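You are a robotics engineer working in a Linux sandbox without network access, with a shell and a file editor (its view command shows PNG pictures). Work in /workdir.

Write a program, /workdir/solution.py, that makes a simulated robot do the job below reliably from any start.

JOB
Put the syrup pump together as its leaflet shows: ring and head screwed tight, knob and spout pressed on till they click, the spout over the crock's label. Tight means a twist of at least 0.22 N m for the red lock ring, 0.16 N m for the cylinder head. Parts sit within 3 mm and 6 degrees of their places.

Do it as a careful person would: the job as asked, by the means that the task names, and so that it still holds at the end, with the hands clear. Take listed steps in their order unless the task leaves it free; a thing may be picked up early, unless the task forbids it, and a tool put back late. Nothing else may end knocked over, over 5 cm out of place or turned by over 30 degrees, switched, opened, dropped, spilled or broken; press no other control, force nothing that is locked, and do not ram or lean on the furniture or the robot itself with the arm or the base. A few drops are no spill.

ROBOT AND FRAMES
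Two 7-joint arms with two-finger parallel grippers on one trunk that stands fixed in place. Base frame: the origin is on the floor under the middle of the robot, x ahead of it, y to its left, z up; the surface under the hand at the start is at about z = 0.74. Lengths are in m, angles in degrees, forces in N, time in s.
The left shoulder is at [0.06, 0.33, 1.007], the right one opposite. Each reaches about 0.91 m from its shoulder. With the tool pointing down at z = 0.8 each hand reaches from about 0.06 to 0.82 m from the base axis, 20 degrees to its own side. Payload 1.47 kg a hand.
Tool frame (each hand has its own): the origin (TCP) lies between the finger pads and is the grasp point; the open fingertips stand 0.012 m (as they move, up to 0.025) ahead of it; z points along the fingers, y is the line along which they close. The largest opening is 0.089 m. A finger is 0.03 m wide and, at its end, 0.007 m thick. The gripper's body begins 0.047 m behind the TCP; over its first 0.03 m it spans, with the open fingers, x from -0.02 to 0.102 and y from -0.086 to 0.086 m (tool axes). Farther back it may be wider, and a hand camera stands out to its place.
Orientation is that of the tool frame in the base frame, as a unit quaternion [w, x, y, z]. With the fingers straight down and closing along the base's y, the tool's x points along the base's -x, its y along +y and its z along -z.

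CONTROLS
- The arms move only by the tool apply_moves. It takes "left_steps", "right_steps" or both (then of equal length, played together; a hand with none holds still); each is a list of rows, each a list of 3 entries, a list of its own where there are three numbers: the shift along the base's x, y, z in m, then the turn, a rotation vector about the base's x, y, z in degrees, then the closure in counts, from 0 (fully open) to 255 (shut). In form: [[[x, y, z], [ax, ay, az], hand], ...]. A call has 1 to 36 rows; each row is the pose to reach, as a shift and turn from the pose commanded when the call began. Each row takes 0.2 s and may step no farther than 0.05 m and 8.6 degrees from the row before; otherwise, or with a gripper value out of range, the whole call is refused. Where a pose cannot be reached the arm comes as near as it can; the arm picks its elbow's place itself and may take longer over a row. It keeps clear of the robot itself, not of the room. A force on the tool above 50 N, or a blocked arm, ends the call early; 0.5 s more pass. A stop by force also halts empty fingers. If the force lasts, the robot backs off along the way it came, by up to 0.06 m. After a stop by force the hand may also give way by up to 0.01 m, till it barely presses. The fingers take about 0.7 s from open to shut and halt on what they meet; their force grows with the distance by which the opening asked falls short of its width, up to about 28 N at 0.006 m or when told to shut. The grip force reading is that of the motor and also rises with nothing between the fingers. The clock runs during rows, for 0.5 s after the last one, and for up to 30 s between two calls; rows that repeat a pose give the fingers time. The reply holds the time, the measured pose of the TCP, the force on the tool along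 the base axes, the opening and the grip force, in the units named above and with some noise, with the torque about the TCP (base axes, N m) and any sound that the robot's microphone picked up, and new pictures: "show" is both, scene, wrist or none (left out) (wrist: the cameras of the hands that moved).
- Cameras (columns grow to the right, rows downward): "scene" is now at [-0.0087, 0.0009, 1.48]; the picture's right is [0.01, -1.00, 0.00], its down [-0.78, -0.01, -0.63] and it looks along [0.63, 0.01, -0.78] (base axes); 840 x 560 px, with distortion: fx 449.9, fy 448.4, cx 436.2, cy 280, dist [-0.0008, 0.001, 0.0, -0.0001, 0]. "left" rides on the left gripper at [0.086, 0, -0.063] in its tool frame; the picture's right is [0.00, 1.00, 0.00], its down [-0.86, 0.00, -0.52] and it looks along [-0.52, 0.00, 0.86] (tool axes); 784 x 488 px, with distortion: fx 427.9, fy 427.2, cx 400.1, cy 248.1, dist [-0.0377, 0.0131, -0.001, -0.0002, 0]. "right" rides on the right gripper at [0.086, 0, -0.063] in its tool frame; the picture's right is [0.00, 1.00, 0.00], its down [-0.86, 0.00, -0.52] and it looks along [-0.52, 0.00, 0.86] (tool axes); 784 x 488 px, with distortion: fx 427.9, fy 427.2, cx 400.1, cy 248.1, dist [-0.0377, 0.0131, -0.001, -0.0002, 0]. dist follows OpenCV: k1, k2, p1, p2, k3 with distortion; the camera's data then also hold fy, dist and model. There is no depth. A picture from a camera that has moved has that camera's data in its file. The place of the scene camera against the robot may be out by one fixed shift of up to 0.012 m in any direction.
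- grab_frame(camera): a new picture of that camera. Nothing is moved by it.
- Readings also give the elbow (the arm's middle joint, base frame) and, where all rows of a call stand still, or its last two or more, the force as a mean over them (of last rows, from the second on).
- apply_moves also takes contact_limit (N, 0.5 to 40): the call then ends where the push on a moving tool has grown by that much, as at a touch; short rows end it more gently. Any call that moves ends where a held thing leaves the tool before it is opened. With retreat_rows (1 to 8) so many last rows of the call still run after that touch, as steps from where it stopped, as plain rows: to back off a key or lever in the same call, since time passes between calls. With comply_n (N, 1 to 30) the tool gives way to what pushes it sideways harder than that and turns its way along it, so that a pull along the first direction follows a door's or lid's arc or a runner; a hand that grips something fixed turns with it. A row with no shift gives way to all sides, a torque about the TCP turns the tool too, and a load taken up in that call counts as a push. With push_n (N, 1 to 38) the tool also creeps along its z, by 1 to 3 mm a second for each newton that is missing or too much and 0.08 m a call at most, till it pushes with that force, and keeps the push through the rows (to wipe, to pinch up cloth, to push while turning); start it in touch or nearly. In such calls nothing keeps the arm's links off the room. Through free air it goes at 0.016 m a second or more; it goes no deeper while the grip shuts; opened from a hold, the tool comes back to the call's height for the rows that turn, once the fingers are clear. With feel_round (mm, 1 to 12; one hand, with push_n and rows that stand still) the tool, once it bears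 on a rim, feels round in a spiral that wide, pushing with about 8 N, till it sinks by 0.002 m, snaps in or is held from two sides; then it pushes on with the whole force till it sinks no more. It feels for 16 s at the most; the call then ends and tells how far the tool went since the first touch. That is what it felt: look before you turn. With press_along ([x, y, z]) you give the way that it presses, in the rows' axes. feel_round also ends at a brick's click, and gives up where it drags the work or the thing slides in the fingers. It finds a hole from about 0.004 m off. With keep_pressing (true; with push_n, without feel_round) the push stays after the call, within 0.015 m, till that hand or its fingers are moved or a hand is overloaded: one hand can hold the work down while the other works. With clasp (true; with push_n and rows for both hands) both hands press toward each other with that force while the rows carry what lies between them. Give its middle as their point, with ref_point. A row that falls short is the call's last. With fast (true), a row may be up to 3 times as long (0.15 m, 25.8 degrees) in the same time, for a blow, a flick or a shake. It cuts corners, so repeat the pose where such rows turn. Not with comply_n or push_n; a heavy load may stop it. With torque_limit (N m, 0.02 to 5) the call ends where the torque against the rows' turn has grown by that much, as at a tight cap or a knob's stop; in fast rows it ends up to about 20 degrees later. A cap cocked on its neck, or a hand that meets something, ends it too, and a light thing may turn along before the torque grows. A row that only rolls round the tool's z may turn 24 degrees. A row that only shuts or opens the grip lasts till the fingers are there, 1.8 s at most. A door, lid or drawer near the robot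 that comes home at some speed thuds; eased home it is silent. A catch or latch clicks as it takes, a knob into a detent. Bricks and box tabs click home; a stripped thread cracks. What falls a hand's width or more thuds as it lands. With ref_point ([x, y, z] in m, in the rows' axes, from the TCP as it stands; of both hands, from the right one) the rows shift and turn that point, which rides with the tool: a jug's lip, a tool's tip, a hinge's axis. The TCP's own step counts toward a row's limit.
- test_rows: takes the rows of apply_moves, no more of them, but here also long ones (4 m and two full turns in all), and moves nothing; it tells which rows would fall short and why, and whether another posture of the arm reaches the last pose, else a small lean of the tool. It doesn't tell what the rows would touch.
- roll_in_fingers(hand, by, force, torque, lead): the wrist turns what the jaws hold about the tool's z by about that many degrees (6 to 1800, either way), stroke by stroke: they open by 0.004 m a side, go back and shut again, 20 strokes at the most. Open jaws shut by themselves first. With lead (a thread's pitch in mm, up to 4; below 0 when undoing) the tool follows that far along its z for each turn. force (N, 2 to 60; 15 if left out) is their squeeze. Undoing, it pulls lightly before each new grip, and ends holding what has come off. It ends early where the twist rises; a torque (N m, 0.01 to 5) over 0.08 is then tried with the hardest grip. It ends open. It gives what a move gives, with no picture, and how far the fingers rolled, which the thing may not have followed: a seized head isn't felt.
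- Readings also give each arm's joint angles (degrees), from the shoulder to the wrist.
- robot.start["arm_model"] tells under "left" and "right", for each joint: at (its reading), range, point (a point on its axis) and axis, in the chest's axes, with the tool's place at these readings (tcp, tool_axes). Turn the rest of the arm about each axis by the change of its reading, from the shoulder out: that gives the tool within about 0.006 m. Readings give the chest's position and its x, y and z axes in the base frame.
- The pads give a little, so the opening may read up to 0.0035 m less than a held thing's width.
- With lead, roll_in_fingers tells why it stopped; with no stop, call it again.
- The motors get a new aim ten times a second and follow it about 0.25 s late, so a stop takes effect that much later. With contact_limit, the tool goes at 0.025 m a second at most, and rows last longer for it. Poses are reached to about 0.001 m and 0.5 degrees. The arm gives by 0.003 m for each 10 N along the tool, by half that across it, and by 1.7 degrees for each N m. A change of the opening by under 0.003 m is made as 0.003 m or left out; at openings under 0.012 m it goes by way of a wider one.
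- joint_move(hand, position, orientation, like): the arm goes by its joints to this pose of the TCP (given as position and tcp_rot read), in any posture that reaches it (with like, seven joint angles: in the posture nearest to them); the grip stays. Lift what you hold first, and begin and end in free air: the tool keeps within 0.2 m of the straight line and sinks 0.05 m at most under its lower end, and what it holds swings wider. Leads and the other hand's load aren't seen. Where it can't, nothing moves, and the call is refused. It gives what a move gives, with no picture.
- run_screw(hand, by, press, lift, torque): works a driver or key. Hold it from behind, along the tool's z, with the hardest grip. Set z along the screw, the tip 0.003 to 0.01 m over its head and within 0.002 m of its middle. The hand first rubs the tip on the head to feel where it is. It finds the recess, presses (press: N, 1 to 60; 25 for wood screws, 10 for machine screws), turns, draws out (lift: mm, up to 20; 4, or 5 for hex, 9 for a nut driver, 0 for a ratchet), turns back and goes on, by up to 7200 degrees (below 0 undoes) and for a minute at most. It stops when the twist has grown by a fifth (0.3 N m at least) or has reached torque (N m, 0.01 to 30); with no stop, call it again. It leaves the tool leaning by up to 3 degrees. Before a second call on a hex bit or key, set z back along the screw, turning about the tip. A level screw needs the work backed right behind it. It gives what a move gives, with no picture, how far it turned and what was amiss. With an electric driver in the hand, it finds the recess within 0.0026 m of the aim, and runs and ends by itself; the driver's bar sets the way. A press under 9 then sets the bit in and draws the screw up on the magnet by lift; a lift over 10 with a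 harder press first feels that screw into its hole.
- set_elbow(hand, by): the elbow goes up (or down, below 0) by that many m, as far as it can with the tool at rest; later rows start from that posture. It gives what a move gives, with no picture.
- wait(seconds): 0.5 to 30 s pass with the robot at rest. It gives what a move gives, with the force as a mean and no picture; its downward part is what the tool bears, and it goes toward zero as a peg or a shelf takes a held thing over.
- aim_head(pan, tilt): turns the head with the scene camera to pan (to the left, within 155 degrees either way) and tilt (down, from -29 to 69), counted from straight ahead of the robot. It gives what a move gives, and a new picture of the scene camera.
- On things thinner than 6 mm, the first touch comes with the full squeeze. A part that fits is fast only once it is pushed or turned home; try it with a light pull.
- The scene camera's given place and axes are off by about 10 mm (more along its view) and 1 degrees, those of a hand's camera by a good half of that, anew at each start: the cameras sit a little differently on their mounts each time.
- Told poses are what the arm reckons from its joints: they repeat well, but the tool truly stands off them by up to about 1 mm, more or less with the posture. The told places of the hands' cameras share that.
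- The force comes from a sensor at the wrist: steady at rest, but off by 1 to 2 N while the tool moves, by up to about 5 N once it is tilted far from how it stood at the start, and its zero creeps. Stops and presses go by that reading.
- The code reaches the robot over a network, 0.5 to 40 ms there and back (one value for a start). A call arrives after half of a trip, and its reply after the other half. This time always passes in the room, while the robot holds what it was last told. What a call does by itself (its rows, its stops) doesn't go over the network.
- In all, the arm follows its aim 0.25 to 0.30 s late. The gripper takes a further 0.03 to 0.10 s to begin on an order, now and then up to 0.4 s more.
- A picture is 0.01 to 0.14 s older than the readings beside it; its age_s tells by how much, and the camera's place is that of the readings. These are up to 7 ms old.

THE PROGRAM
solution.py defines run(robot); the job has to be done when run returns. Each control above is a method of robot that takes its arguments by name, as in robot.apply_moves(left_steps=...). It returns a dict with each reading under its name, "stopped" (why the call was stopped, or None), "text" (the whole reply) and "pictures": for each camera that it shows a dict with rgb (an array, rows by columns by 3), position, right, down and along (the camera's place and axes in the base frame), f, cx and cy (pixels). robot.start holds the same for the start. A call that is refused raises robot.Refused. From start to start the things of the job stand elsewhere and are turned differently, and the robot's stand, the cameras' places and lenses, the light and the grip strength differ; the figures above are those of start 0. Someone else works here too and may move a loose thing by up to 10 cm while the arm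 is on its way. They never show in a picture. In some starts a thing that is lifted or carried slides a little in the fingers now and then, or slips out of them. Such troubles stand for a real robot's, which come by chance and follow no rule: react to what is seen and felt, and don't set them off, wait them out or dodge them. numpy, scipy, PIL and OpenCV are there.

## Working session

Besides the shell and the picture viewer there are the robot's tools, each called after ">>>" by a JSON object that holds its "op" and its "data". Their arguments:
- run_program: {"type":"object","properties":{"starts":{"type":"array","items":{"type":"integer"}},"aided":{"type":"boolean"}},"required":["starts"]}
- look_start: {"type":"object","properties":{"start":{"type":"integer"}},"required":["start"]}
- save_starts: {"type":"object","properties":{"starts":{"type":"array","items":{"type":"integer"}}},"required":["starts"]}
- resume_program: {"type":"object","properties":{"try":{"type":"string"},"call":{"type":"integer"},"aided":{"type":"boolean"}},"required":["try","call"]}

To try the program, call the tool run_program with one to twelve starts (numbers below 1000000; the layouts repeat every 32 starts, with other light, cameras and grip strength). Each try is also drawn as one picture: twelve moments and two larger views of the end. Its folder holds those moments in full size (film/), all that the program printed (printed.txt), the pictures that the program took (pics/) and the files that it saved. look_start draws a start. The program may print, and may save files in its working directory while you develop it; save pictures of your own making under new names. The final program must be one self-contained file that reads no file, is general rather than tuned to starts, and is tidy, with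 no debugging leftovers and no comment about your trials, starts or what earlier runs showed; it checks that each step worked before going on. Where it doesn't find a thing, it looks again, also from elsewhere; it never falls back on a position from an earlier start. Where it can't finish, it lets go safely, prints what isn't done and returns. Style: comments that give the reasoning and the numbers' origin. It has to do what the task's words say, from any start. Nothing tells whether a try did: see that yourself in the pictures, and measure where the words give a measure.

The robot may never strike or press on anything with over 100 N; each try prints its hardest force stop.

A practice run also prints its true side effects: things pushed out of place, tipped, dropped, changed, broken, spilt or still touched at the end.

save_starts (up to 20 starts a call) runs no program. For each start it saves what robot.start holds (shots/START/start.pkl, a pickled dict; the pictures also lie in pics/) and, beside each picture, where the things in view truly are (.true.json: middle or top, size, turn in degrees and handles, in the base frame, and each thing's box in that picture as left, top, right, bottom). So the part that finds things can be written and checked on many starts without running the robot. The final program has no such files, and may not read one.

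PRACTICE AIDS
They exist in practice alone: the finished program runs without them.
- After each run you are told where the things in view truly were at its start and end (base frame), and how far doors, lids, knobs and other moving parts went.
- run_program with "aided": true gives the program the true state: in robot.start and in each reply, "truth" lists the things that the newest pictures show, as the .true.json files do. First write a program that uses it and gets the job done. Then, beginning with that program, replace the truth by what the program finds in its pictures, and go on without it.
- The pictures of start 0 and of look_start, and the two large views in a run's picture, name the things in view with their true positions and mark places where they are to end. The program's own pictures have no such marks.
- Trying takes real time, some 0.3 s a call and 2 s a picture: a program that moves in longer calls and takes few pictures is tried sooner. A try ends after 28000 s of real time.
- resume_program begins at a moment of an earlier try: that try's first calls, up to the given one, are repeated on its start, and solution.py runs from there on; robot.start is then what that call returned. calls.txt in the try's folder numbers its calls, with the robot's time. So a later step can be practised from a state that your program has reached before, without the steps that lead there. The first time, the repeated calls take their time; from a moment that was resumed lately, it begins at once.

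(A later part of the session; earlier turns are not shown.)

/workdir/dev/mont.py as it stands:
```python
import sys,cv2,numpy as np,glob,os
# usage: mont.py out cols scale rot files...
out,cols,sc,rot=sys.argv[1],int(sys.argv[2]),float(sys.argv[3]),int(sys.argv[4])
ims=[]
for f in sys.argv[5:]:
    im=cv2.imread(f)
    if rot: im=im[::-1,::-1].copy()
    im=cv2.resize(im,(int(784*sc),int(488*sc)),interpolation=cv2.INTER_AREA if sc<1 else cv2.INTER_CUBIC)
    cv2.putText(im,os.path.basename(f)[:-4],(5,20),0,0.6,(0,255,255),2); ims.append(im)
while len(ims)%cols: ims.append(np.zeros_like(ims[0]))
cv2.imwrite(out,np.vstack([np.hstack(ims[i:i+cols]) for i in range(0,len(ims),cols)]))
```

View /workdir/dev/a.png

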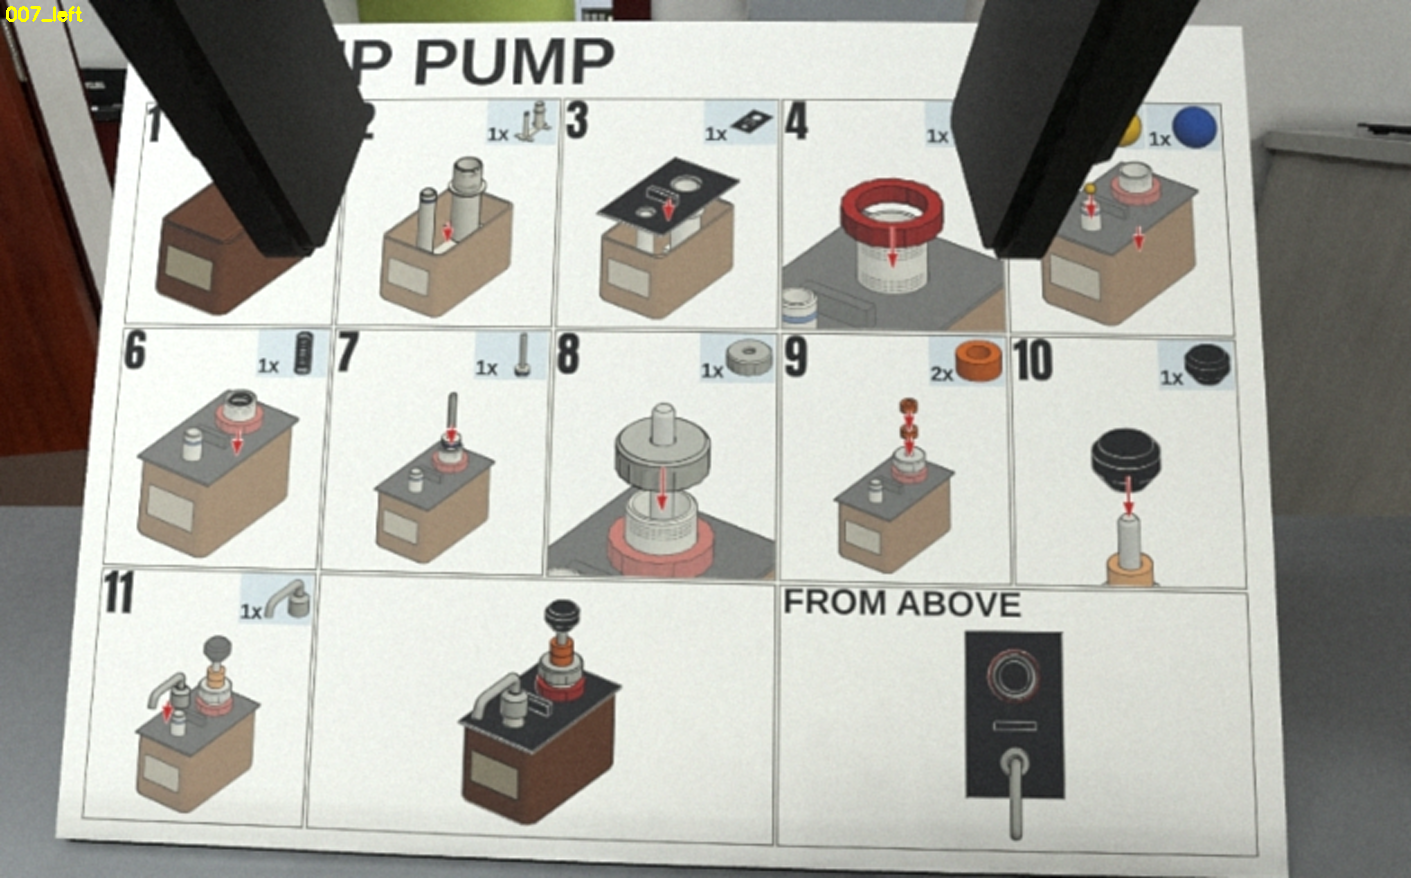

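View /workdir/dev/b.png

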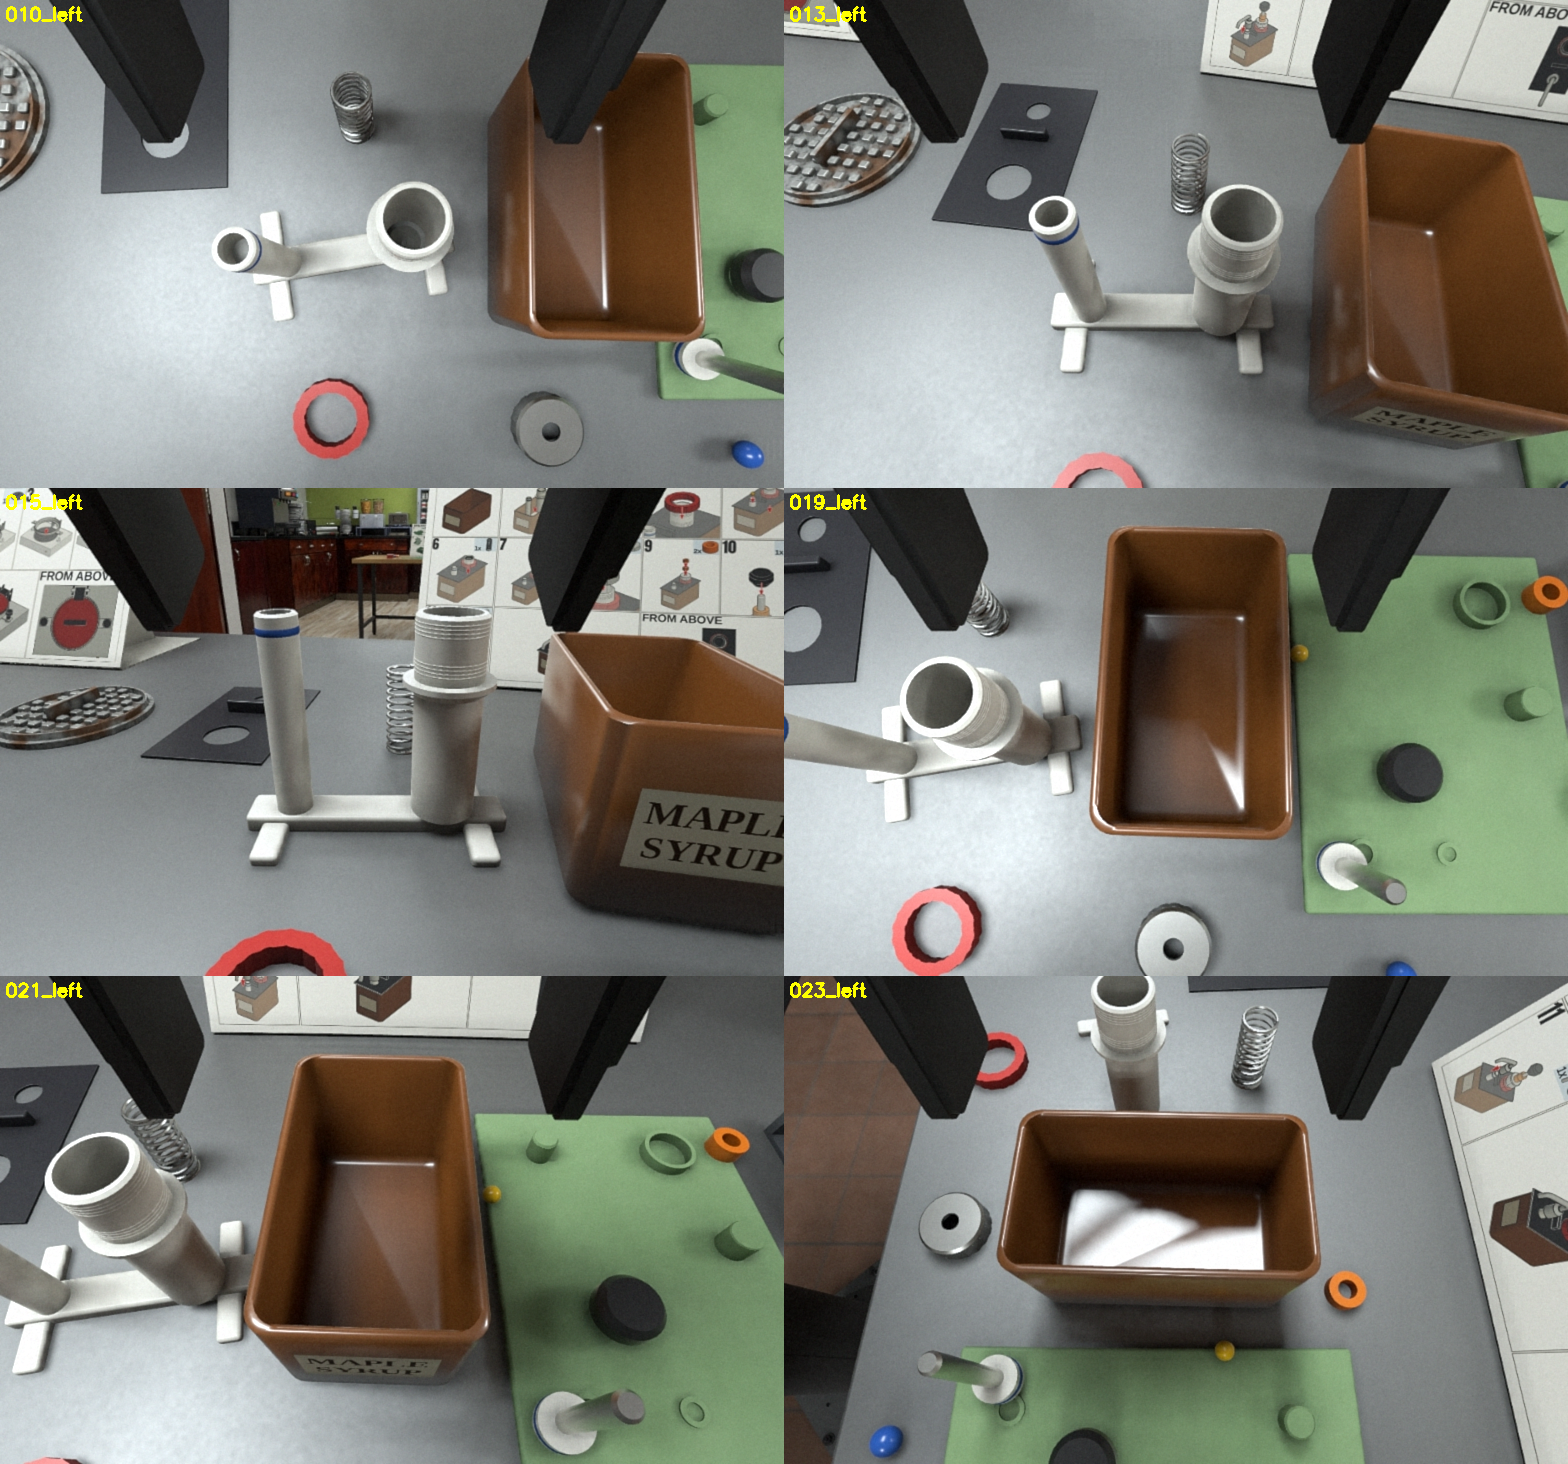

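```bash
cd /workdir; P=runs/004_start0/pics; python3 dev/mont.py dev/b.png 2 1 1 $P/026_left.png $P/034_left.png $P/040_right.png $P/043_right.png $P/045_right.png $P/050_right.png; grep -v "^{" runs/004_start0/printed.txt | sed -n 24,70p | cut -c1-220
```

```text
dict_keys(['stopped', 'text', 'time_s', 'left_position', 'left_tcp_rot', 'left_contact_force', 'left_torque', 'left_width', 'left_grip_force', 'left_joint angles', 'left_elbow', 'right_position', 'right_tcp_rot', 'right_
left [0.792 0.    0.98 ] err [ 0.0001 -0.0005 -0.0002] [-0.03  0.17  0.11] None [40.0, 54.1, -26.3, 50.6, 6.8, 47.8, -153.4]
grab 1.382897138595581
dict_keys(['stopped', 'text', 'taken', 'truth', 'pictures']) taken
left [0.55 0.1  1.05] err [0.0002 0.0008 0.0003] [ 0.   -0.34 -0.11] None [46.9, 13.3, -25.2, 88.2, 5.6, 79.5, -158.8]
left [0.632 0.204 0.966] err [-0.0167 -0.0192  0.0156] [-0.22 -5.93  0.06] None [13.9, 58.7, -8.6, 24.0, 12.8, 122.2, -167.7]
grab 0.7316923141479492
left [0.564 0.199 0.97 ] err [-0.      0.0001 -0.0001] [0.08 0.35 0.1 ] None [22.9, 10.0, -9.0, 104.4, 1.7, 66.0, -156.6]
grab 0.9180140495300293
left [0.482 0.185 0.901] err [-0.001  -0.0002 -0.0011] [0.28 0.06 0.04] None [18.1, -11.0, 2.4, 149.8, -56.3, 19.7, -99.2]
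grab 0.7988133430480957
left [0.5 0.1 1. ] err [ 0.0007 -0.0011  0.0009] [-0.23  0.   -0.11] None [32.0, 4.1, -4.6, 106.5, 0.5, 69.3, -152.8]
left [0.661 0.049 0.942] err [-0.0542  0.0179  0.0192] [  0.17 -10.61   0.19] None [22.6, 62.1, -2.2, 20.9, 10.2, 115.9, -155.6]
grab 0.9723532199859619
left [0.577 0.049 0.941] err [0.0002 0.0006 0.0006] [-0.23  0.11  0.11] None [35.6, 24.3, -9.0, 89.3, 4.4, 66.7, -154.3]
grab 0.7066617012023926
left [0.62  0.026 0.975] err [ 0.0002 -0.0001 -0.0003] [ 0.21  0.24 -0.02] None [37.3, 30.9, -17.1, 76.2, 19.9, 71.0, -73.3]
grab 0.8347411155700684
left [0.74  0.363 0.914] err [-0.0504 -0.1378  0.0239] [ 3.1  -3.08 36.53] None [6.7, 62.8, -6.8, 23.9, 16.2, 107.5, -137.2]
grab 1.0358049869537354
left [0.71  0.363 0.856] err [ 0.0001 -0.0009  0.0006] [-0.11 -0.11  0.  ] None [-15.5, 43.2, 18.7, 75.1, -14.1, 63.8, -175.4]
grab 0.7186541557312012
left [0.5 0.3 1. ] err [-0.0003  0.0002 -0.0003] [0.23 0.   0.11] None [-80.9, 48.7, 108.9, 115.3, -45.6, 86.6, -139.8]
left [0.45  0.219 0.854] err [-0.0001 -0.0006 -0.0003] [-0.11 -0.11  0.11] None [-73.0, 49.1, 95.6, 135.3, -55.8, 65.5, -123.1]
grab 0.7723865509033203
left [0.448 0.219 0.809] err [0.0005 0.0008 0.0007] [ 0.27  0.35 -0.18] None [-79.9, 41.5, 91.3, 151.5, -92.5, 42.2, -96.6]
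grab 0.700202465057373
left [0.442 0.059 0.811] err [-0.0004 -0.0005 -0.0006] [-0.22 -0.13 -0.05] None [-39.2, 41.6, 80.8, 137.1, -87.4, 52.1, -78.9]
grab 0.6859650611877441
left [0.35 0.4  1.05] err [ 0.     -0.0001  0.0004] [-0.11 -0.23 -0.11] None [-107.5, 71.6, 135.8, 130.0, -44.3, 108.4, -141.8]
right [ 0.445 -0.048  0.883] err [ 0.0002  0.0005 -0.0004] [-0.22  0.04 -0.06] None [79.3, -1.5, -39.8, 140.3, -48.5, 25.7, -99.0]
grab 0.7033929824829102
right [ 0.565 -0.257  0.819] err [-0.     -0.0009  0.0009] [ 0.23 -0.02 -0.04] None [9.1, 33.7, -2.7, 93.3, 4.2, 73.8, -175.3]
grab 0.9758124351501465
right [ 0.516 -0.257  0.814] err [-0.0008  0.0001 -0.0003] [-0.2  -0.01 -0.16] None [23.3, 6.8, -17.7, 148.6, -29.2, 1.3, -144.7]
grab 0.6929271221160889
right [ 0.592 -0.13   0.939] err [0.0009 0.0005 0.0004] [ 0.23  0.02 -0.02] None [17.7, 29.4, 1.9, 80.2, 2.9, 80.8, -161.3]
grab 0.8569297790527344
right [ 0.678 -0.18   0.83 ] err [-0.0006 -0.0003 -0.0004] [-0.01 -0.01  0.11] None [17.8, 32.1, -3.9, 100.8, -2.6, 33.6, -163.3]
grab 0.9737308025360107
right [ 0.35 -0.4   1.05] err [ 0.0008  0.0003 -0.0003] [0.23 0.11 0.  ] None [22.6, -40.5, -25.8, 134.2, -16.4, 83.8, -175.6]
time_s: 51.7
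left_position: [0.3501, 0.4002, 1.0503]
left_tcp_rot: [0.002, 0.0, 1.0, -0.001]
left_contact_force: [-0.1, 0.1, 0.0]
left_torque: [-0.01, -0.01, -0.01]
left_width: 0.0887
```

View /workdir/dev/b.png

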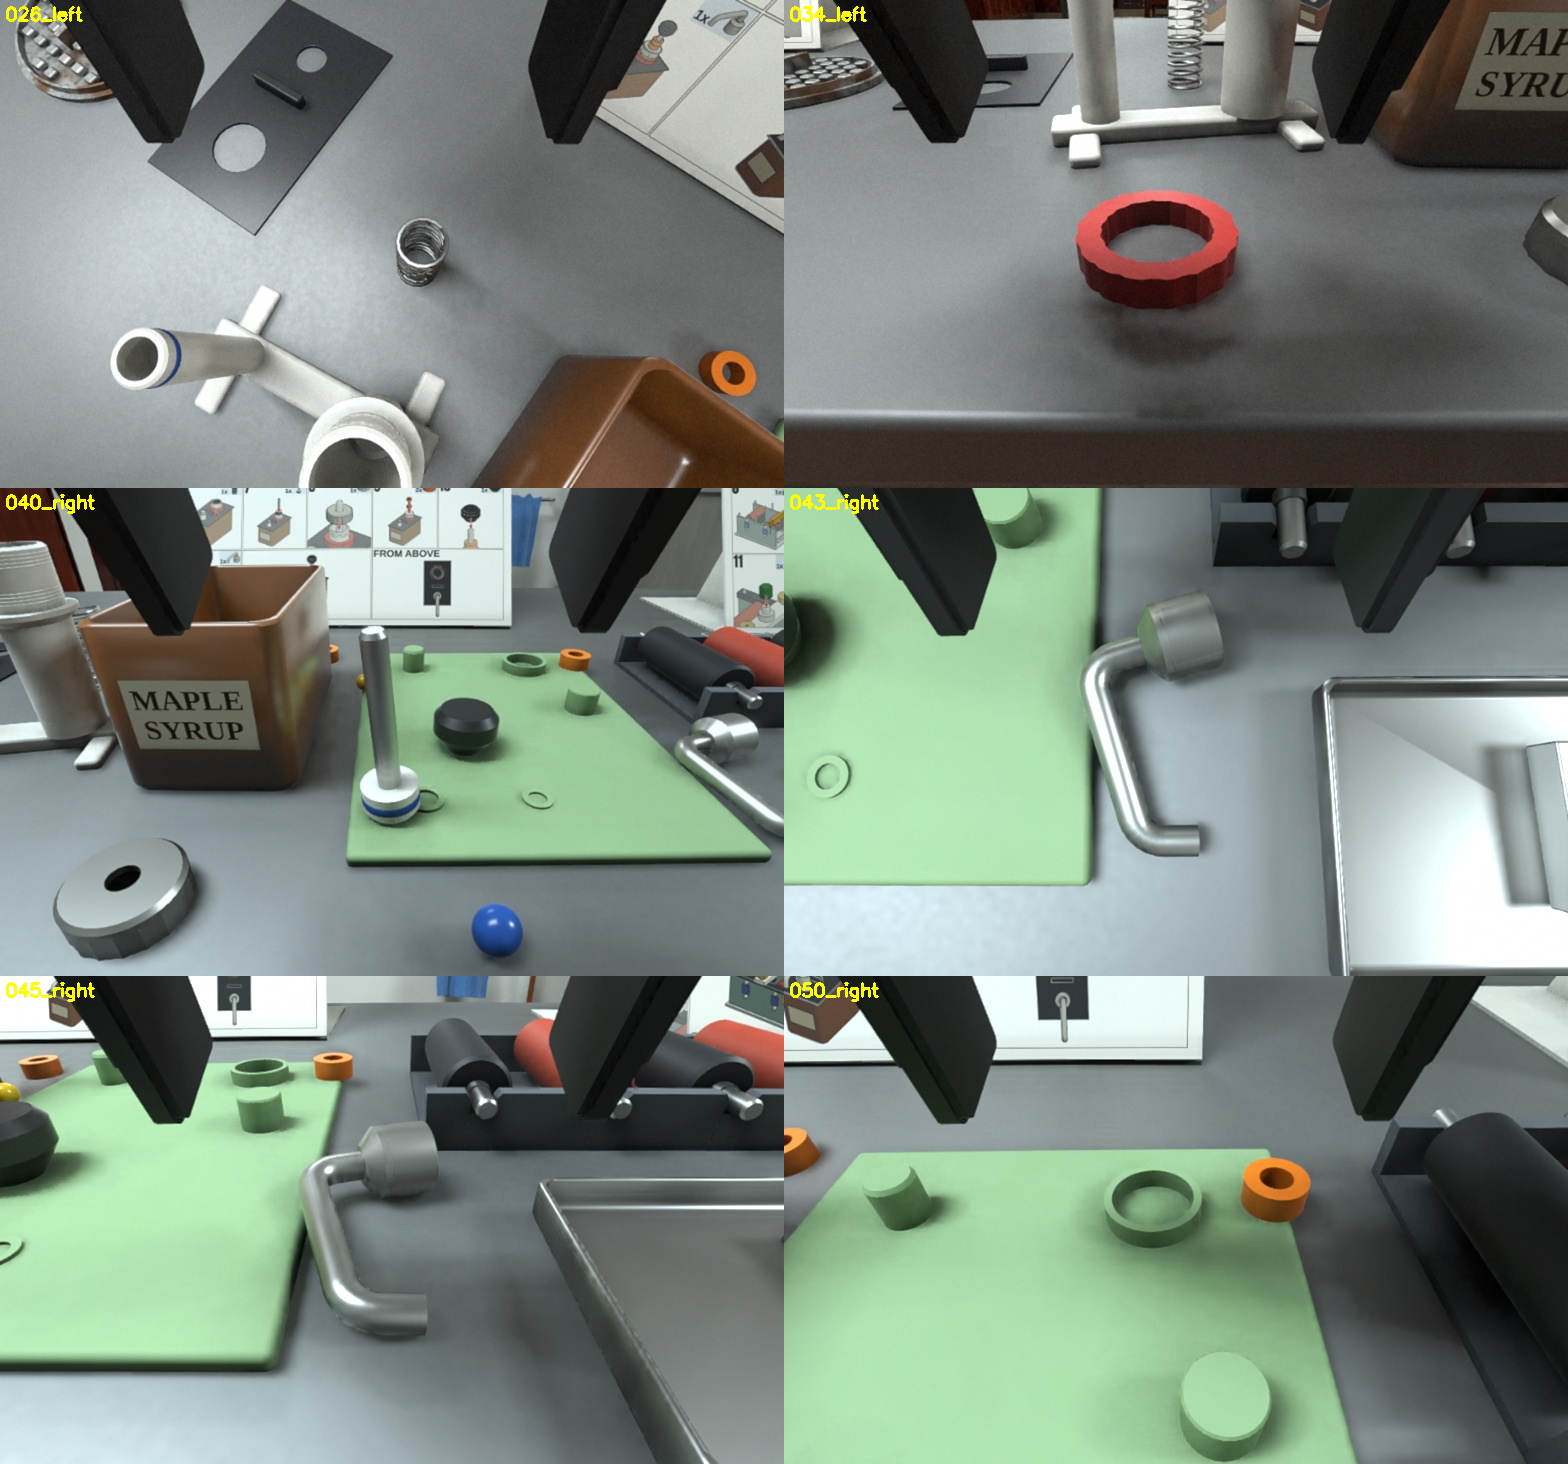

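```bash
cd /workdir; mkdir -p src; cat > src/00_head.py <<'E'
"""Puts the syrup pump together, in the order of its leaflet."""
import numpy as np
import cv2
from scipy import ndimage
from scipy.spatial.transform import Rotation

E
cat > src/10_geom.py <<'E'
# ---------------------------------------------------------------------------------------------
# Poses (4 x 4 matrices; lengths in m, angles in degrees)
# ---------------------------------------------------------------------------------------------

MM = 0.001
X, Y, Z = np.eye(3)
DOWN = np.diag([-1.0, 1.0, -1.0])  # fingers straight down, the camera on the robot's side


def norm(v):
    return np.linalg.norm(v, axis=-1)


def unit(v):
    v = np.asarray(v, float)
    return v / np.maximum(norm(v), 1e-12)[..., None]


def turn(axis, degrees):
    """Rotation matrix (one for each angle, if several are given) about an axis."""
    return Rotation.from_rotvec(np.multiply.outer(np.radians(degrees), axis)).as_matrix()


def turn_vector(rotation):
    return Rotation.from_matrix(rotation).as_rotvec(degrees=True)


def turn_onto(a, b):
    """The shortest rotation that takes direction a to direction b."""
    return Rotation.align_vectors([unit(b)], [unit(a)])[0].as_matrix()


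def angle_between(a, b):
    return np.degrees(np.arccos(np.clip(np.sum(unit(a) * unit(b), -1), -1, 1)))


def wrapped(degrees):
    return (degrees + 180) % 360 - 180


def pose(rotation=np.eye(3), place=(0, 0, 0)):
    place = np.asarray(place, float)
    out = np.zeros(np.broadcast_shapes(rotation.shape[:-2], place.shape[:-1]) + (4, 4))
    out[..., :3, :3], out[..., :3, 3], out[..., 3, 3] = rotation, place, 1
    return out


def inverse(frame):
    return np.linalg.inv(frame)


def carry(frame, points):
    """Points given in a frame (or in each of several), seen from the frame's parent."""
    points = np.asarray(points, float)
    place = frame[..., :3, 3] if points.ndim == 1 else frame[..., None, :3, 3]
    return points @ np.swapaxes(frame[..., :3, :3], -1, -2) + place


def shifted(frame, by):
    return pose(frame[..., :3, :3], frame[..., :3, 3] + by)


def turned(frame, rotation, about):
    """A frame turned about a point, both given in its parent."""
    return pose(rotation, about - rotation @ about) @ frame


def heading(frame):
    """How far a frame's x axis is turned about the vertical."""
    return np.degrees(np.arctan2(frame[..., 1, 0], frame[..., 0, 0]))


def lean(frame):
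    return angle_between(frame[..., :3, 2], Z)


E
cat > src/50_chain.py <<'E'
# ---------------------------------------------------------------------------------------------
# The arms
# ---------------------------------------------------------------------------------------------

class Chain:
    """Kinematics of one arm, from the model that the robot tells, for many postures at once."""

    # Elbow up and the arm in one upright plane: this keeps its links far from the bench.
    EASY = np.array([0, 20, 0, 90, 0, 70, 0.0])

    def __init__(self, model, chest):
        self.zero = np.array(model['at'])
        self.low, self.high = np.array(model['range']).T
        self.points = carry(chest, model['point'])
        self.axes = unit(model['axis']) @ chest[:3, :3].T
        tool_axes = Rotation.from_matrix(np.transpose(model['tool_axes'])).as_matrix()
        self.tool = chest @ pose(tool_axes, model['tcp'])
        self.shoulder = self.points[0]

    def forward(self, joints):
        """The tool's pose, and a point on each joint's axis with that axis."""
        frame = np.tile(np.eye(4), (len(joints), 1, 1))
        points, axes = [], []
        for i, (point, axis) in enumerate(zip(self.points, self.axes)):
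            points.append(carry(frame, point))
            axes.append(frame[:, :3, :3] @ axis)
            rotation = turn(axis, joints[:, i] - self.zero[i])
            frame = frame @ pose(rotation, point - rotation @ point)
        return frame @ self.tool, np.stack(points, 1), np.stack(axes, 1)

    def solve(self, goals, seed=None):
        """Postures for tool poses by damped least squares, and which of the poses they reach.

        Without a seed the spare freedom is drawn toward EASY. With one the posture changes as
        little as it can, as the robot's does over short rows, and the last joint isn't unwound.
        """
        if seed is None:
            joints = np.tile(self.EASY, (len(goals), 1))
            wrist = carry(goals, -0.25 * Z) - self.shoulder
            joints[:, 0] = np.degrees(np.arctan2(wrist[:, 1], wrist[:, 0])) * self.axes[0, 2]
            seen = inverse(self.forward(joints)[0]) @ goals
            joints[:, 6] = heading(seen) * np.sign(self.axes[6] @ self.tool[:3, 2])
        else:
            joints = np.array(np.broadcast_to(seed, (len(goals), 7)), float)
        rounds = 24 if seed is None else 10
        for i in range(rounds):
            tool, points, axes = self.forward(joints)
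            # A radian of the tool's turn counts like 0.2 m, about the length of the hand.
            twist = np.radians(turn_vector(goals[:, :3, :3] @ np.swapaxes(tool[:, :3, :3], 1, 2)))
            error = np.hstack([goals[:, :3, 3] - tool[:, :3, 3], 0.2 * twist])
            rates = np.dstack([np.cross(axes, tool[:, None, :3, 3] - points), 0.2 * axes])
            pull = np.zeros_like(joints)
            if seed is None and i < rounds - 6:
                pull[:, [2, 4]] = -np.radians(joints[:, [2, 4]]) * [0.5, 0.15]
            rest = error - np.einsum('njk,nj->nk', rates, pull)
            square = np.swapaxes(rates, 1, 2) @ rates + 1e-4 * np.eye(6)
            step = np.degrees(pull + (rates @ np.linalg.solve(square, rest[..., None]))[..., 0])
            joints += step / np.maximum(1, abs(step).max(1, keepdims=True) / 25)
            joints[:, :6] = np.clip(joints[:, :6], self.low[:6], self.high[:6])
            # The elbow is stretched straight at about 19 degrees; stay on the bent side.
            joints[:, 3] = np.maximum(joints[:, 3], 30)
        if seed is None:
            joints[:, 6] = wrapped(joints[:, 6])
        return joints, (norm(error) < 1 * MM) & (self.room(joints) > 4)

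    def room(self, joints):
        """Degrees left to the nearest end of a joint's range."""
        return np.minimum(joints - self.low, self.high - joints).min(-1)


E
cat > dev/explore2.py <<'E'
import time, pickle
CAM=pose(np.array([[0,1,0],[-0.857,0,-0.515],[-0.515,0,0.857]]).T,[0.086,0,-0.063])
def view(t,dist,yaw,pitch,roll=0):
    R=turn(Z,yaw)@turn(Y,31-pitch)@DOWN@turn(CAM[:3,2],roll)
    c=np.array(t)-dist*R@CAM[:3,2]
    return pose(R,c-R@CAM[:3,3])
def run(robot):
    s=robot.start
    chest=pose(np.array(s['chest axes']).T,s['chest position'])
    ch={h:Chain(s['arm_model'][h],chest) for h in ('left','right')}
    log=[]; last=[s]
    def jm(h,T):
        q,ok=ch[h].solve(T[None])
        if not ok[0]: print('no ik',h,T[:3,3].round(3),q.round()); return False
        t0=time.time(); ts=last[0]['time_s']
        try:
            r=robot.joint_move(hand=h,position=T[:3,3].tolist(),orientation=Rotation.from_matrix(T[:3,:3]).as_quat(scalar_first=True).tolist(),like=q[0].tolist())
        except robot.Refused as e:
            print('refused',h,T[:3,3].round(3),q.round(),e); return False
        last[0]=r
        print(h,T[:3,3].round(3),'err',((r[h+'_position']-T[:3,3])*1e3).round(1),q[0].round(),(r[h+'_joint angles']-q[0]).round(),r['stopped'],round(r['time_s']-ts,1),round(time.time()-t0,1))
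        return True
    def snap(h,tag):
        p=robot.grab_frame(camera=h)['pictures'][h]
        log.append(dict(hand=h,tag=tag,pic=p,read={k:v for k,v in last[0].items() if k not in('pictures','text','arm_model')}))
    def grip(h,c):
        last[0]=r=robot.apply_moves(**{h+'_steps':[[[0,0,0],[0,0,0],c]]*2})
        print('grip',c,r[h+'_width'],r[h+'_grip_force'],r['time_s'])
    park={'left':pose(turn(Z,-60)@DOWN,[0.3,0.5,1.08]),'right':pose(turn(Z,60)@DOWN,[0.3,-0.5,1.08])}
    jm('right',park['right']); jm('left',park['left']); snap('scene','scene')
    for h,sg in (('left',1),('right',-1)):
        jm(h,pose(turn(Z,-sg*90)@DOWN,[0.46,sg*0.05,0.92]))
        for c in (0,60,120,160,200,230,255,0):
            grip(h,c); snap(h,'finger')
        jm(h,pose(turn(Z,-sg*90)@DOWN,[0.46,sg*0.05,1.0]))
        for yaw,pitch,roll,d in [(-80,40,0,.36),(-60,55,-40,.36),(-30,55,-70,.4),(0,55,-110,.4),(0,50,180,.4),(0,50,100,.4),(20,50,40,.35),(0,55,0,.4),(30,40,0,.34),(-30,55,20,.3),(10,35,0,.3)]:
            if jm(h,view([0.72,0.02,0.8],d,sg*yaw,pitch,-sg*roll)): snap(h,'ba')
        jm(h,park[h])
    # look at the right hand with the left
    jm('right',pose(turn(Z,90)@DOWN,[0.45,-0.08,0.97]))
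    jm('left',view([0.45,-0.08,1.02],0.33,-90,85)); snap('left','hand')
    grip('right',170); snap('left','hand')
    jm('right',pose(turn(Z,180)@DOWN,[0.45,-0.08,0.97])); snap('left','hand')
    jm('right',pose(turn(Z,270)@DOWN,[0.45,-0.08,0.97])); snap('left','hand')
    pickle.dump(log,open('log.pkl','wb'))
E
cat src/00_head.py src/10_geom.py src/50_chain.py dev/explore2.py > solution.py
```

```text
(no output)
```

>>> {"op": "run_program", "data": {"starts": [0,4], "aided": true}}

```text
start 0: the program ran to its end; ended at 131 s after 88 calls; force stops 0; side effects: none; picture: runs/005_start0/film.png
truly, at the start (base frame, m): syrup crock middle [0.62, 0.049, 0.79], turned -91.0 degrees; pump body middle [0.591, 0.204, 0.804], turned -170.0 degrees; crock cover middle [0.727, 0.363, 0.748], turned 93.0 degrees; large valve ball middle [0.442, -0.09, 0.749], turned -80.0 degrees; small valve ball middle [0.662, -0.032, 0.754], turned -93.0 degrees; pump spring middle [0.693, 0.202, 0.775], turned -16.0 degrees; plunger middle [0.512, -0.048, 0.796], turned 54.0 degrees; portion collar middle [0.752, 0.01, 0.746], turned -135.0 degrees; portion collar middle [0.712, -0.224, 0.754], turned 59.0 degrees; red lock ring middle [0.467, 0.219, 0.746], turned 107.0 degrees; cylinder head middle [0.461, 0.059, 0.748], turned -23.0 degrees; pump knob middle [0.574, -0.099, 0.761], turned 107.0 degrees; pump spout middle [0.535, -0.257, 0.751], turned -162.0 degrees; drying board middle [0.615, -0.13, 0.754], turned -90.0 degrees; crumb pan middle [0.5, -0.4, 0.749], turned -90.0 degrees; black roller middle [0.675, -0.305, 0.765], turned -90.0 degrees
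truly, at the end (base frame, m): syrup crock middle [0.62, 0.049, 0.79], turned -91.0 degrees; pump body middle [0.591, 0.204, 0.804], turned -170.0 degrees; crock cover middle [0.727, 0.363, 0.748], turned 93.0 degrees; large valve ball middle [0.442, -0.09, 0.749], turned -80.0 degrees; small valve ball middle [0.662, -0.032, 0.754], turned -93.0 degrees; pump spring middle [0.693, 0.202, 0.775], turned -16.0 degrees; plunger middle [0.512, -0.048, 0.796], turned 54.0 degrees; portion collar middle [0.712, -0.224, 0.754], turned 59.0 degrees; red lock ring middle [0.467, 0.219, 0.746], turned 107.0 degrees; cylinder head middle [0.461, 0.059, 0.748], turned -23.0 degrees; pump knob middle [0.574, -0.099, 0.761], turned 107.0 degrees; pump spout middle [0.535, -0.257, 0.751], turned -162.0 degrees; drying board middle [0.615, -0.13, 0.754], turned -90.0 degrees; black roller middle [0.675, -0.305, 0.765], turned -90.0 degrees; crumb pan middle [0.5, -0.4, 0.749], turned -90.0 degrees; red roller middle [0.675, -0.367, 0.765], turned -90.0 degrees
.9
right [ 0.46 -0.05  0.92] err [-0.1 -0.1  0.5] [ 35.   6.   0. 117.   0.  56. 125.] [-1.  0.  1. -0. -0.  0. -0.] None 2.1 1.6
grip 0 0.0887 0.1 63.1
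grip 60 0.068 0.1 64.5
grip 120 0.0467 0.0 65.7
grip 160 0.0328 0.0 66.8
grip 200 0.0187 0.1 68.0
grip 230 0.008 0.1 69.2
grip 255 0.0 22.2 70.4
grip 0 0.0887 0.0 71.9
right [ 0.46 -0.05  1.  ] err [0.2 0.  0.1] [ 35.   2.   0. 109.   0.  69. 125.] [-1.  0.  1. -0. -0.  0. -0.] None 1.2 0.7
right [ 0.696 -0.115  1.027] err [ 0.2 -0.1 -0.5] [ 15.  42.   1.  48.   7.  86. 116.] [ 0.  1. -1. -1.  1.  1. -0.] None 1.9 1.1
right [ 0.599 -0.137  0.976] err [-0.6  0.1  0.3] [ 20.   1.   0. 129.  12.  14.  99.] [-3. -0.  3.  0.  0. -0. -0.] None 2.4 1.4
right [ 0.494 -0.066  0.985] err [ 0.4  0.  -0.1] [  39.   -8.    2.  136.  -71.   39. -170.] [-2.  0.  2. -0.  0. -0. -0.] None 6.0 3.3
no ik right [0.465 0.059 0.961] [[  72.   26.   -6.  104.  -67.   81. -176.]]
right [0.462 0.02  0.962] err [-0.1  0.4 -0.6] [  63.    6.   -1.  137. -108.   66.  145.] [-5.  0.  5.  0. -0.  1.  0.] None 7.0 3.6
right [ 0.484 -0.021  0.988] err [-0.1 -0.1 -0.3] [ 37.  -3.  -0. 154.   3. -32. -61.] [-4.  0.  4. -0. -1. -0.  1.] None 4.8 2.6
right [0.549 0.054 0.986] err [ 0.3  0.  -0.2] [ 42.  11.  -2. 112. -21.  29. -72.] [-3.  0.  3. -0. -1.  0.  1.] None 1.9 1.1
right [0.497 0.02  1.007] err [-0.6 -0.1  0.2] [  45.    4.   -1.  112.  -22.   48. -124.] [-8. -0.  8.  0. -1. -0.  1.] None 1.8 1.0
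right [0.613 0.082 1.012] err [0.1 0.3 0.1] [  40.   53.   -2.   32.   -7.   92. -111.] [-0. -1.  1.  2. -1. -1.  0.] None 2.4 1.4
right [ 0.603 -0.064  0.947] err [ 0.2  0.3 -0.3] [ 21.  13.   3. 113.  24.  32. 171.] [ 1.  0. -1. -0.  1.  0. -1.] None 6.2 3.4
right [0.639 0.034 0.989] err [-0.3 -0.1  0.2] [  33.   47.   -1.   45.   -2.   85. -137.] [-0. -0.  0.  0. -0. -0.  0.] None 6.8 3.5
right [ 0.3  -0.5   1.08] err [ 0.1  0.4 -0.3] [-35. -36.  -0. 130.   0.  86.  85.] [-1. -0.  1.  0.  1. -0. -0.] None 5.1 2.7
right [ 0.45 -0.08  0.97] err [-0.1 -1.  -0.3] [ 33.  -1.  -0. 118.   0.  63. 123.] [-6. -0.  6.  0. -0. -0. -0.] None 2.8 1.5
left [0.45  0.147 1.081] err [-0.5 -0.5 -0.1] [  3. -16.  -3. 128.  55.  77.  72.] [-1. -0.  1.  0.  0.  0. -0.] None 1.9 1.3
grip 170 0.0295 0.1 126.2
right [ 0.45 -0.08  0.97] err [-0.3  0.4  0. ] [ 33.  -1.  -0. 118.   0.  63.  33.] [-6.  0.  6.  0. -0. -0. -0.] None 2.6 1.3
right [ 0.45 -0.08  0.97] err [-0.4  0.5 -0.1] [ 33.  -1.  -0. 118.   0.  63. -57.] [-5. -0.  6.  0.  0. -0. -0.] None 2.5 1.4

start 4: the program ran to its end; ended at 129 s after 88 calls; force stops 0; side effects: none; picture: runs/005_start4/film.png
truly, at the start (base frame, m): syrup crock middle [0.613, 0.067, 0.79], turned -89.0 degrees; pump body middle [0.72, 0.187, 0.804], turned -97.0 degrees; crock cover middle [0.595, 0.346, 0.748], turned -104.0 degrees; large valve ball middle [0.796, 0.056, 0.749], turned 49.0 degrees; small valve ball middle [0.671, -0.241, 0.746], turned 74.0 degrees; pump spring middle [0.443, 0.082, 0.775], turned 8.0 degrees; plunger middle [0.515, -0.166, 0.795], turned 3.0 degrees; portion collar middle [0.746, 0.044, 0.746], turned 118.0 degrees; portion collar middle [0.523, -0.235, 0.752], turned 95.0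 degrees; red lock ring middle [0.426, 0.208, 0.746], turned 4.0 degrees; cylinder head middle [0.413, 0.312, 0.748], turned -142.0 degrees; pump knob middle [0.722, -0.133, 0.761], turned -138.0 degrees; pump spout middle [0.442, -0.121, 0.752], turned 26.0 degrees; drying board middle [0.615, -0.13, 0.754], turned -90.0 degrees
truly, at the end (base frame, m): syrup crock middle [0.613, 0.067, 0.79], turned -89.0 degrees; pump body middle [0.72, 0.187, 0.804], turned -97.0 degrees; crock cover middle [0.595, 0.346, 0.748], turned -104.0 degrees; large valve ball middle [0.796, 0.056, 0.749], turned 49.0 degrees; small valve ball middle [0.671, -0.241, 0.746], turned 74.0 degrees; pump spring middle [0.443, 0.082, 0.775], turned 8.0 degrees; plunger middle [0.515, -0.166, 0.795], turned 3.0 degrees; portion collar middle [0.523, -0.235, 0.752], turned 95.0 degrees; red lock ring middle [0.426, 0.208, 0.746], turned 4.0 degrees; cylinder head middle [0.413, 0.312, 0.748], turned -142.0 degrees; pump knob middle [0.722, -0.133, 0.761], turned -138.0 degrees; pump spout middle [0.442, -0.121, 0.752], turned 26.0 degrees; drying board middle [0.615, -0.13, 0.754], turned -90.0 degrees; black roller middle [0.675, -0.305, 0.765], turned -90.0 degrees; crumb pan middle [0.5, -0.4, 0.749], turned -90.0 degrees; red roller middle [0.675, -0.367, 0.765], turned -90.0 degrees
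 2.7
right [ 0.46 -0.05  0.92] err [-0.4  1.2  0.3] [ 35.   6.   0. 117.  -0.  56. 125.] [-1. -0.  1.  0. -0.  0.  0.] None 2.2 1.6
grip 0 0.0887 0.0 62.5
grip 60 0.068 0.1 63.9
grip 120 0.0469 0.0 65.0
grip 160 0.0326 0.1 66.2
grip 200 0.0187 0.1 67.4
grip 230 0.0082 0.2 68.6
grip 255 0.0 22.5 69.8
grip 0 0.0887 0.0 71.4
right [ 0.46 -0.05  1.  ] err [-0.1  0.4  0.4] [ 35.   2.   0. 109.   0.  69. 125.] [-1. -0.  1.  0. -0. -0.  0.] None 1.0 0.6
right [ 0.696 -0.115  1.027] err [-0.3  0.   0.3] [ 15.  42.   1.  48.   7.  86. 116.] [ 0. -0. -0.  0.  0. -0. -0.] None 2.0 1.2
right [ 0.599 -0.137  0.976] err [-0.6 -0.2  0.3] [ 20.   1.   0. 129.  12.  14.  99.] [-4. -0.  4.  0. -0. -0.  0.] None 2.4 1.4
right [ 0.494 -0.066  0.985] err [-0.   0.4  0.3] [  39.   -8.    2.  136.  -71.   39. -170.] [-2. -0.  2. -0.  0. -0. -0.] None 6.0 3.1
no ik right [0.465 0.059 0.961] [[  72.   26.   -6.  104.  -67.   81. -176.]]
right [0.462 0.02  0.962] err [ 0.1 -0.3  0. ] [  63.    6.   -1.  137. -109.   66.  145.] [-7. -0.  8.  0. -0.  1. -0.] None 6.9 3.6
right [ 0.484 -0.021  0.988] err [ 0.3 -0.2 -0.2] [ 37.  -3.  -0. 154.   3. -32. -61.] [-5. -0.  5.  0. -1.  0.  1.] None 4.8 2.4
right [0.549 0.054 0.986] err [ 0.1 -0.3 -0.4] [ 42.  11.  -2. 112. -21.  29. -73.] [-4.  0.  4. -0. -2.  1.  1.] None 2.0 1.1
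right [0.497 0.02  1.007] err [ 0.  -0.1 -0.3] [  45.    4.   -1.  112.  -22.   48. -124.] [-8. -0.  8.  0. -1.  0.  1.] None 1.8 0.9
right [0.613 0.082 1.012] err [-0.  -0.2 -0.2] [  40.   53.   -2.   31.   -7.   92. -111.] [-1. -2.  2.  3. -2. -2.  0.] None 2.4 1.4
right [ 0.603 -0.064  0.947] err [0.1 0.4 0.1] [ 21.  13.   3. 113.  24.  32. 171.] [ 3. -0. -3. -0.  1.  0. -0.] None 6.3 3.4
right [0.639 0.034 0.989] err [ 0.6 -0.1  0.6] [  33.   47.   -1.   45.   -2.   85. -137.] [-1. -0.  1.  0. -1. -0.  0.] None 6.7 3.8
right [ 0.3  -0.5   1.08] err [-0.1 -0.3 -0.3] [-35. -36.   0. 130.   0.  86.  85.] [-0. -0.  0.  0. -0. -0. -0.] None 5.2 2.7
right [ 0.45 -0.08  0.97] err [-0.5  0.6 -0.8] [ 33.  -1.   0. 118.   0.  63. 123.] [-5. -0.  5.  0.  0. -0. -0.] None 2.0 1.1
left [0.45  0.147 1.081] err [-0.2 -0.6  0. ] [  3. -16.  -3. 128.  55.  77.  72.] [-0. -0.  0. -0. -0.  0.  0.] None 1.9 1.3
grip 170 0.0296 0.1 124.4
right [ 0.45 -0.08  0.97] err [0.4 0.4 0.1] [ 33.  -1.   0. 118.   0.  63.  33.] [-5.  0.  5. -0.  0.  0. -0.] None 2.5 1.3
right [ 0.45 -0.08  0.97] err [0.2 0.5 0.1] [ 33.  -1.  -0. 118.   0.  63. -57.] [-5. -0.  5. -0. -0.  0.  0.] None 2.6 1.5
```

```bash
cd /workdir; ls runs
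```

```text
002_start1
004_start0
005_start0
005_start4
```

```bash
cd /workdir; cat > dev/ba.py <<'E'
import sys,pickle,numpy as np,cv2
from scipy.optimize import least_squares
exec(open('src/00_head.py').read()+open('src/10_geom.py').read())
def Kof(p): return np.array([[p['f'],0,p['cx']],[0,p['fy'],p['cy']],[0,0,1]])
def told(p): return pose(Rotation.from_matrix(np.array([p['right'],p['down'],p['along']]).T).as_matrix(),p['position'])
def D(x): return pose(Rotation.from_rotvec(np.radians(x[:3])).as_matrix(),np.array(x[3:6])*1e-3)
sift=cv2.SIFT_create(contrastThreshold=0.02,enable_precise_upscale=True)
def calib(pics,intr=False):
    F=[]
    for p in pics:
        g=cv2.cvtColor(p['rgb'],cv2.COLOR_RGB2GRAY); k,d=sift.detectAndCompute(g,None)
        n=cv2.undistortPoints(np.array([a.pt for a in k])[:,None],Kof(p),p['dist'])[:,0]
        F.append((np.c_[n,np.ones(len(n))],d,told(p)))
    M=[]
    for i in range(len(F)):
        for j in range(i):
            m=[a for a,b in cv2.BFMatcher().knnMatch(F[i][1],F[j][1],k=2) if a.distance<0.7*b.distance]
            if len(m)>8: M.append([i,j,F[i][0][[a.queryIdx for a in m]],F[j][0][[a.trainIdx for a in m]]])
    def res(x,each=False):
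        out=[]
        for i,j,a,b in M:
            if intr:
                a=a*[1+x[8]/430,1+x[8]/430,1]+[x[6]/430,x[7]/430,0]; b=b*[1+x[8]/430,1+x[8]/430,1]+[x[6]/430,x[7]/430,0]
            T=inverse(F[i][2]@D(x))@F[j][2]@D(x); t=unit(T[:3,3]); E=np.cross(t,T[:3,:3].T).T
            l1=b@E.T; l2=a@E
            out.append(430*(a*l1).sum(1)/np.sqrt((l1[:,:2]**2).sum(1)+(l2[:,:2]**2).sum(1)))
        return out if each else np.concatenate(out)
    x=np.zeros(9 if intr else 6)
    for fs in (4,1,0.3): x=least_squares(res,x,loss='cauchy',f_scale=fs).x
    r=res(x)
    return x,len(r),np.median(abs(r))
if __name__=='__main__':
    out={}
    for run in sys.argv[1:]:
        log=pickle.load(open(f'runs/{run}/log.pkl','rb'))
        for h in('left','right'):
            pics=[e['pic'] for e in log if e['hand']==h and e['tag']=='ba']
            for nm,sub,intr in(('all',pics,False),('intr',pics,True),('even',pics[::2],False),('odd',pics[1::2],False)):
                x,n,m=calib(sub,intr); print(run,h,nm,x.round(2),n,round(m,3))
                out[run,h,nm]=x
    pickle.dump(out,open('dev/ba.pkl','wb'))
E
python3 dev/ba.py 005_start0 005_start4
python3 - <<'E'
import pickle,cv2,numpy as np
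log=pickle.load(open('/workdir/runs/005_start0/log.pkl','rb'))
a=[e['pic']['rgb'][::-1,::-1,::-1] for e in log if e['tag']=='hand']
b=[e['pic']['rgb'][:,:,::-1] for e in log if e['tag']=='finger' and e['hand']=='left']
g=lambda im:(255*(im/255.)**0.6).astype(np.uint8)
cv2.imwrite('/workdir/dev/a.png',g(np.vstack([np.hstack(a[:2]),np.hstack([a[2],b[0]]),np.hstack([b[3],b[5]])])))
E
```

```text
005_start0 left all [-0.44 -0.08 -0.38 -0.65 -0.78 -2.92] 6410 0.7
005_start0 left intr [-0.67  0.2  -0.38 -0.51 -0.62 -0.59 -2.43 -1.97  6.32] 6410 0.631
005_start0 left even [-0.52  0.37 -0.41 -5.06 -1.65 -5.1 ] 1549 0.399
005_start0 left odd [-0.55  0.63 -0.69 -6.93 -1.82 -3.31] 1206 0.232
005_start0 right all [-0.32  0.17  0.34  0.12 -0.31  4.5 ] 8351 0.331
005_start0 right intr [-0.16  0.23  0.38  0.16  0.08  3.36 -0.51  1.   -2.8 ] 8351 0.292
005_start0 right even [-0.21  0.19  0.64 -0.1   0.75  2.07] 2039 0.255
005_start0 right odd [-0.14  0.25  0.33 -0.64  1.51  7.02] 1510 0.233
005_start4 left all [-0.6   0.    0.05 -3.58 -3.64  9.45] 4928 0.32
005_start4 left intr [-0.61  0.04 -0.03 -0.81 -0.32 15.89 -2.78 -2.96 10.31] 4928 0.412
005_start4 left even [-0.52  0.01 -0.06 -3.77 -3.04  5.3 ] 1190 0.297
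005_start4 left odd [-0.5   0.04 -0.09 -3.72 -2.69 12.3 ] 908 0.265
005_start4 right all [-0.05  0.27 -0.33 -2.54 -1.42  5.77] 4813 0.381
005_start4 right intr [-0.09  0.18 -0.29 -2.63 -1.5   5.24  0.83 -0.26 -1.06] 4813 0.375
005_start4 right even [-0.1   0.31 -0.49 -2.79 -1.54  7.28] 1167 0.298
005_start4 right odd [-0.05  0.26 -0.25 -2.56 -1.85  2.76] 925 0.375
```

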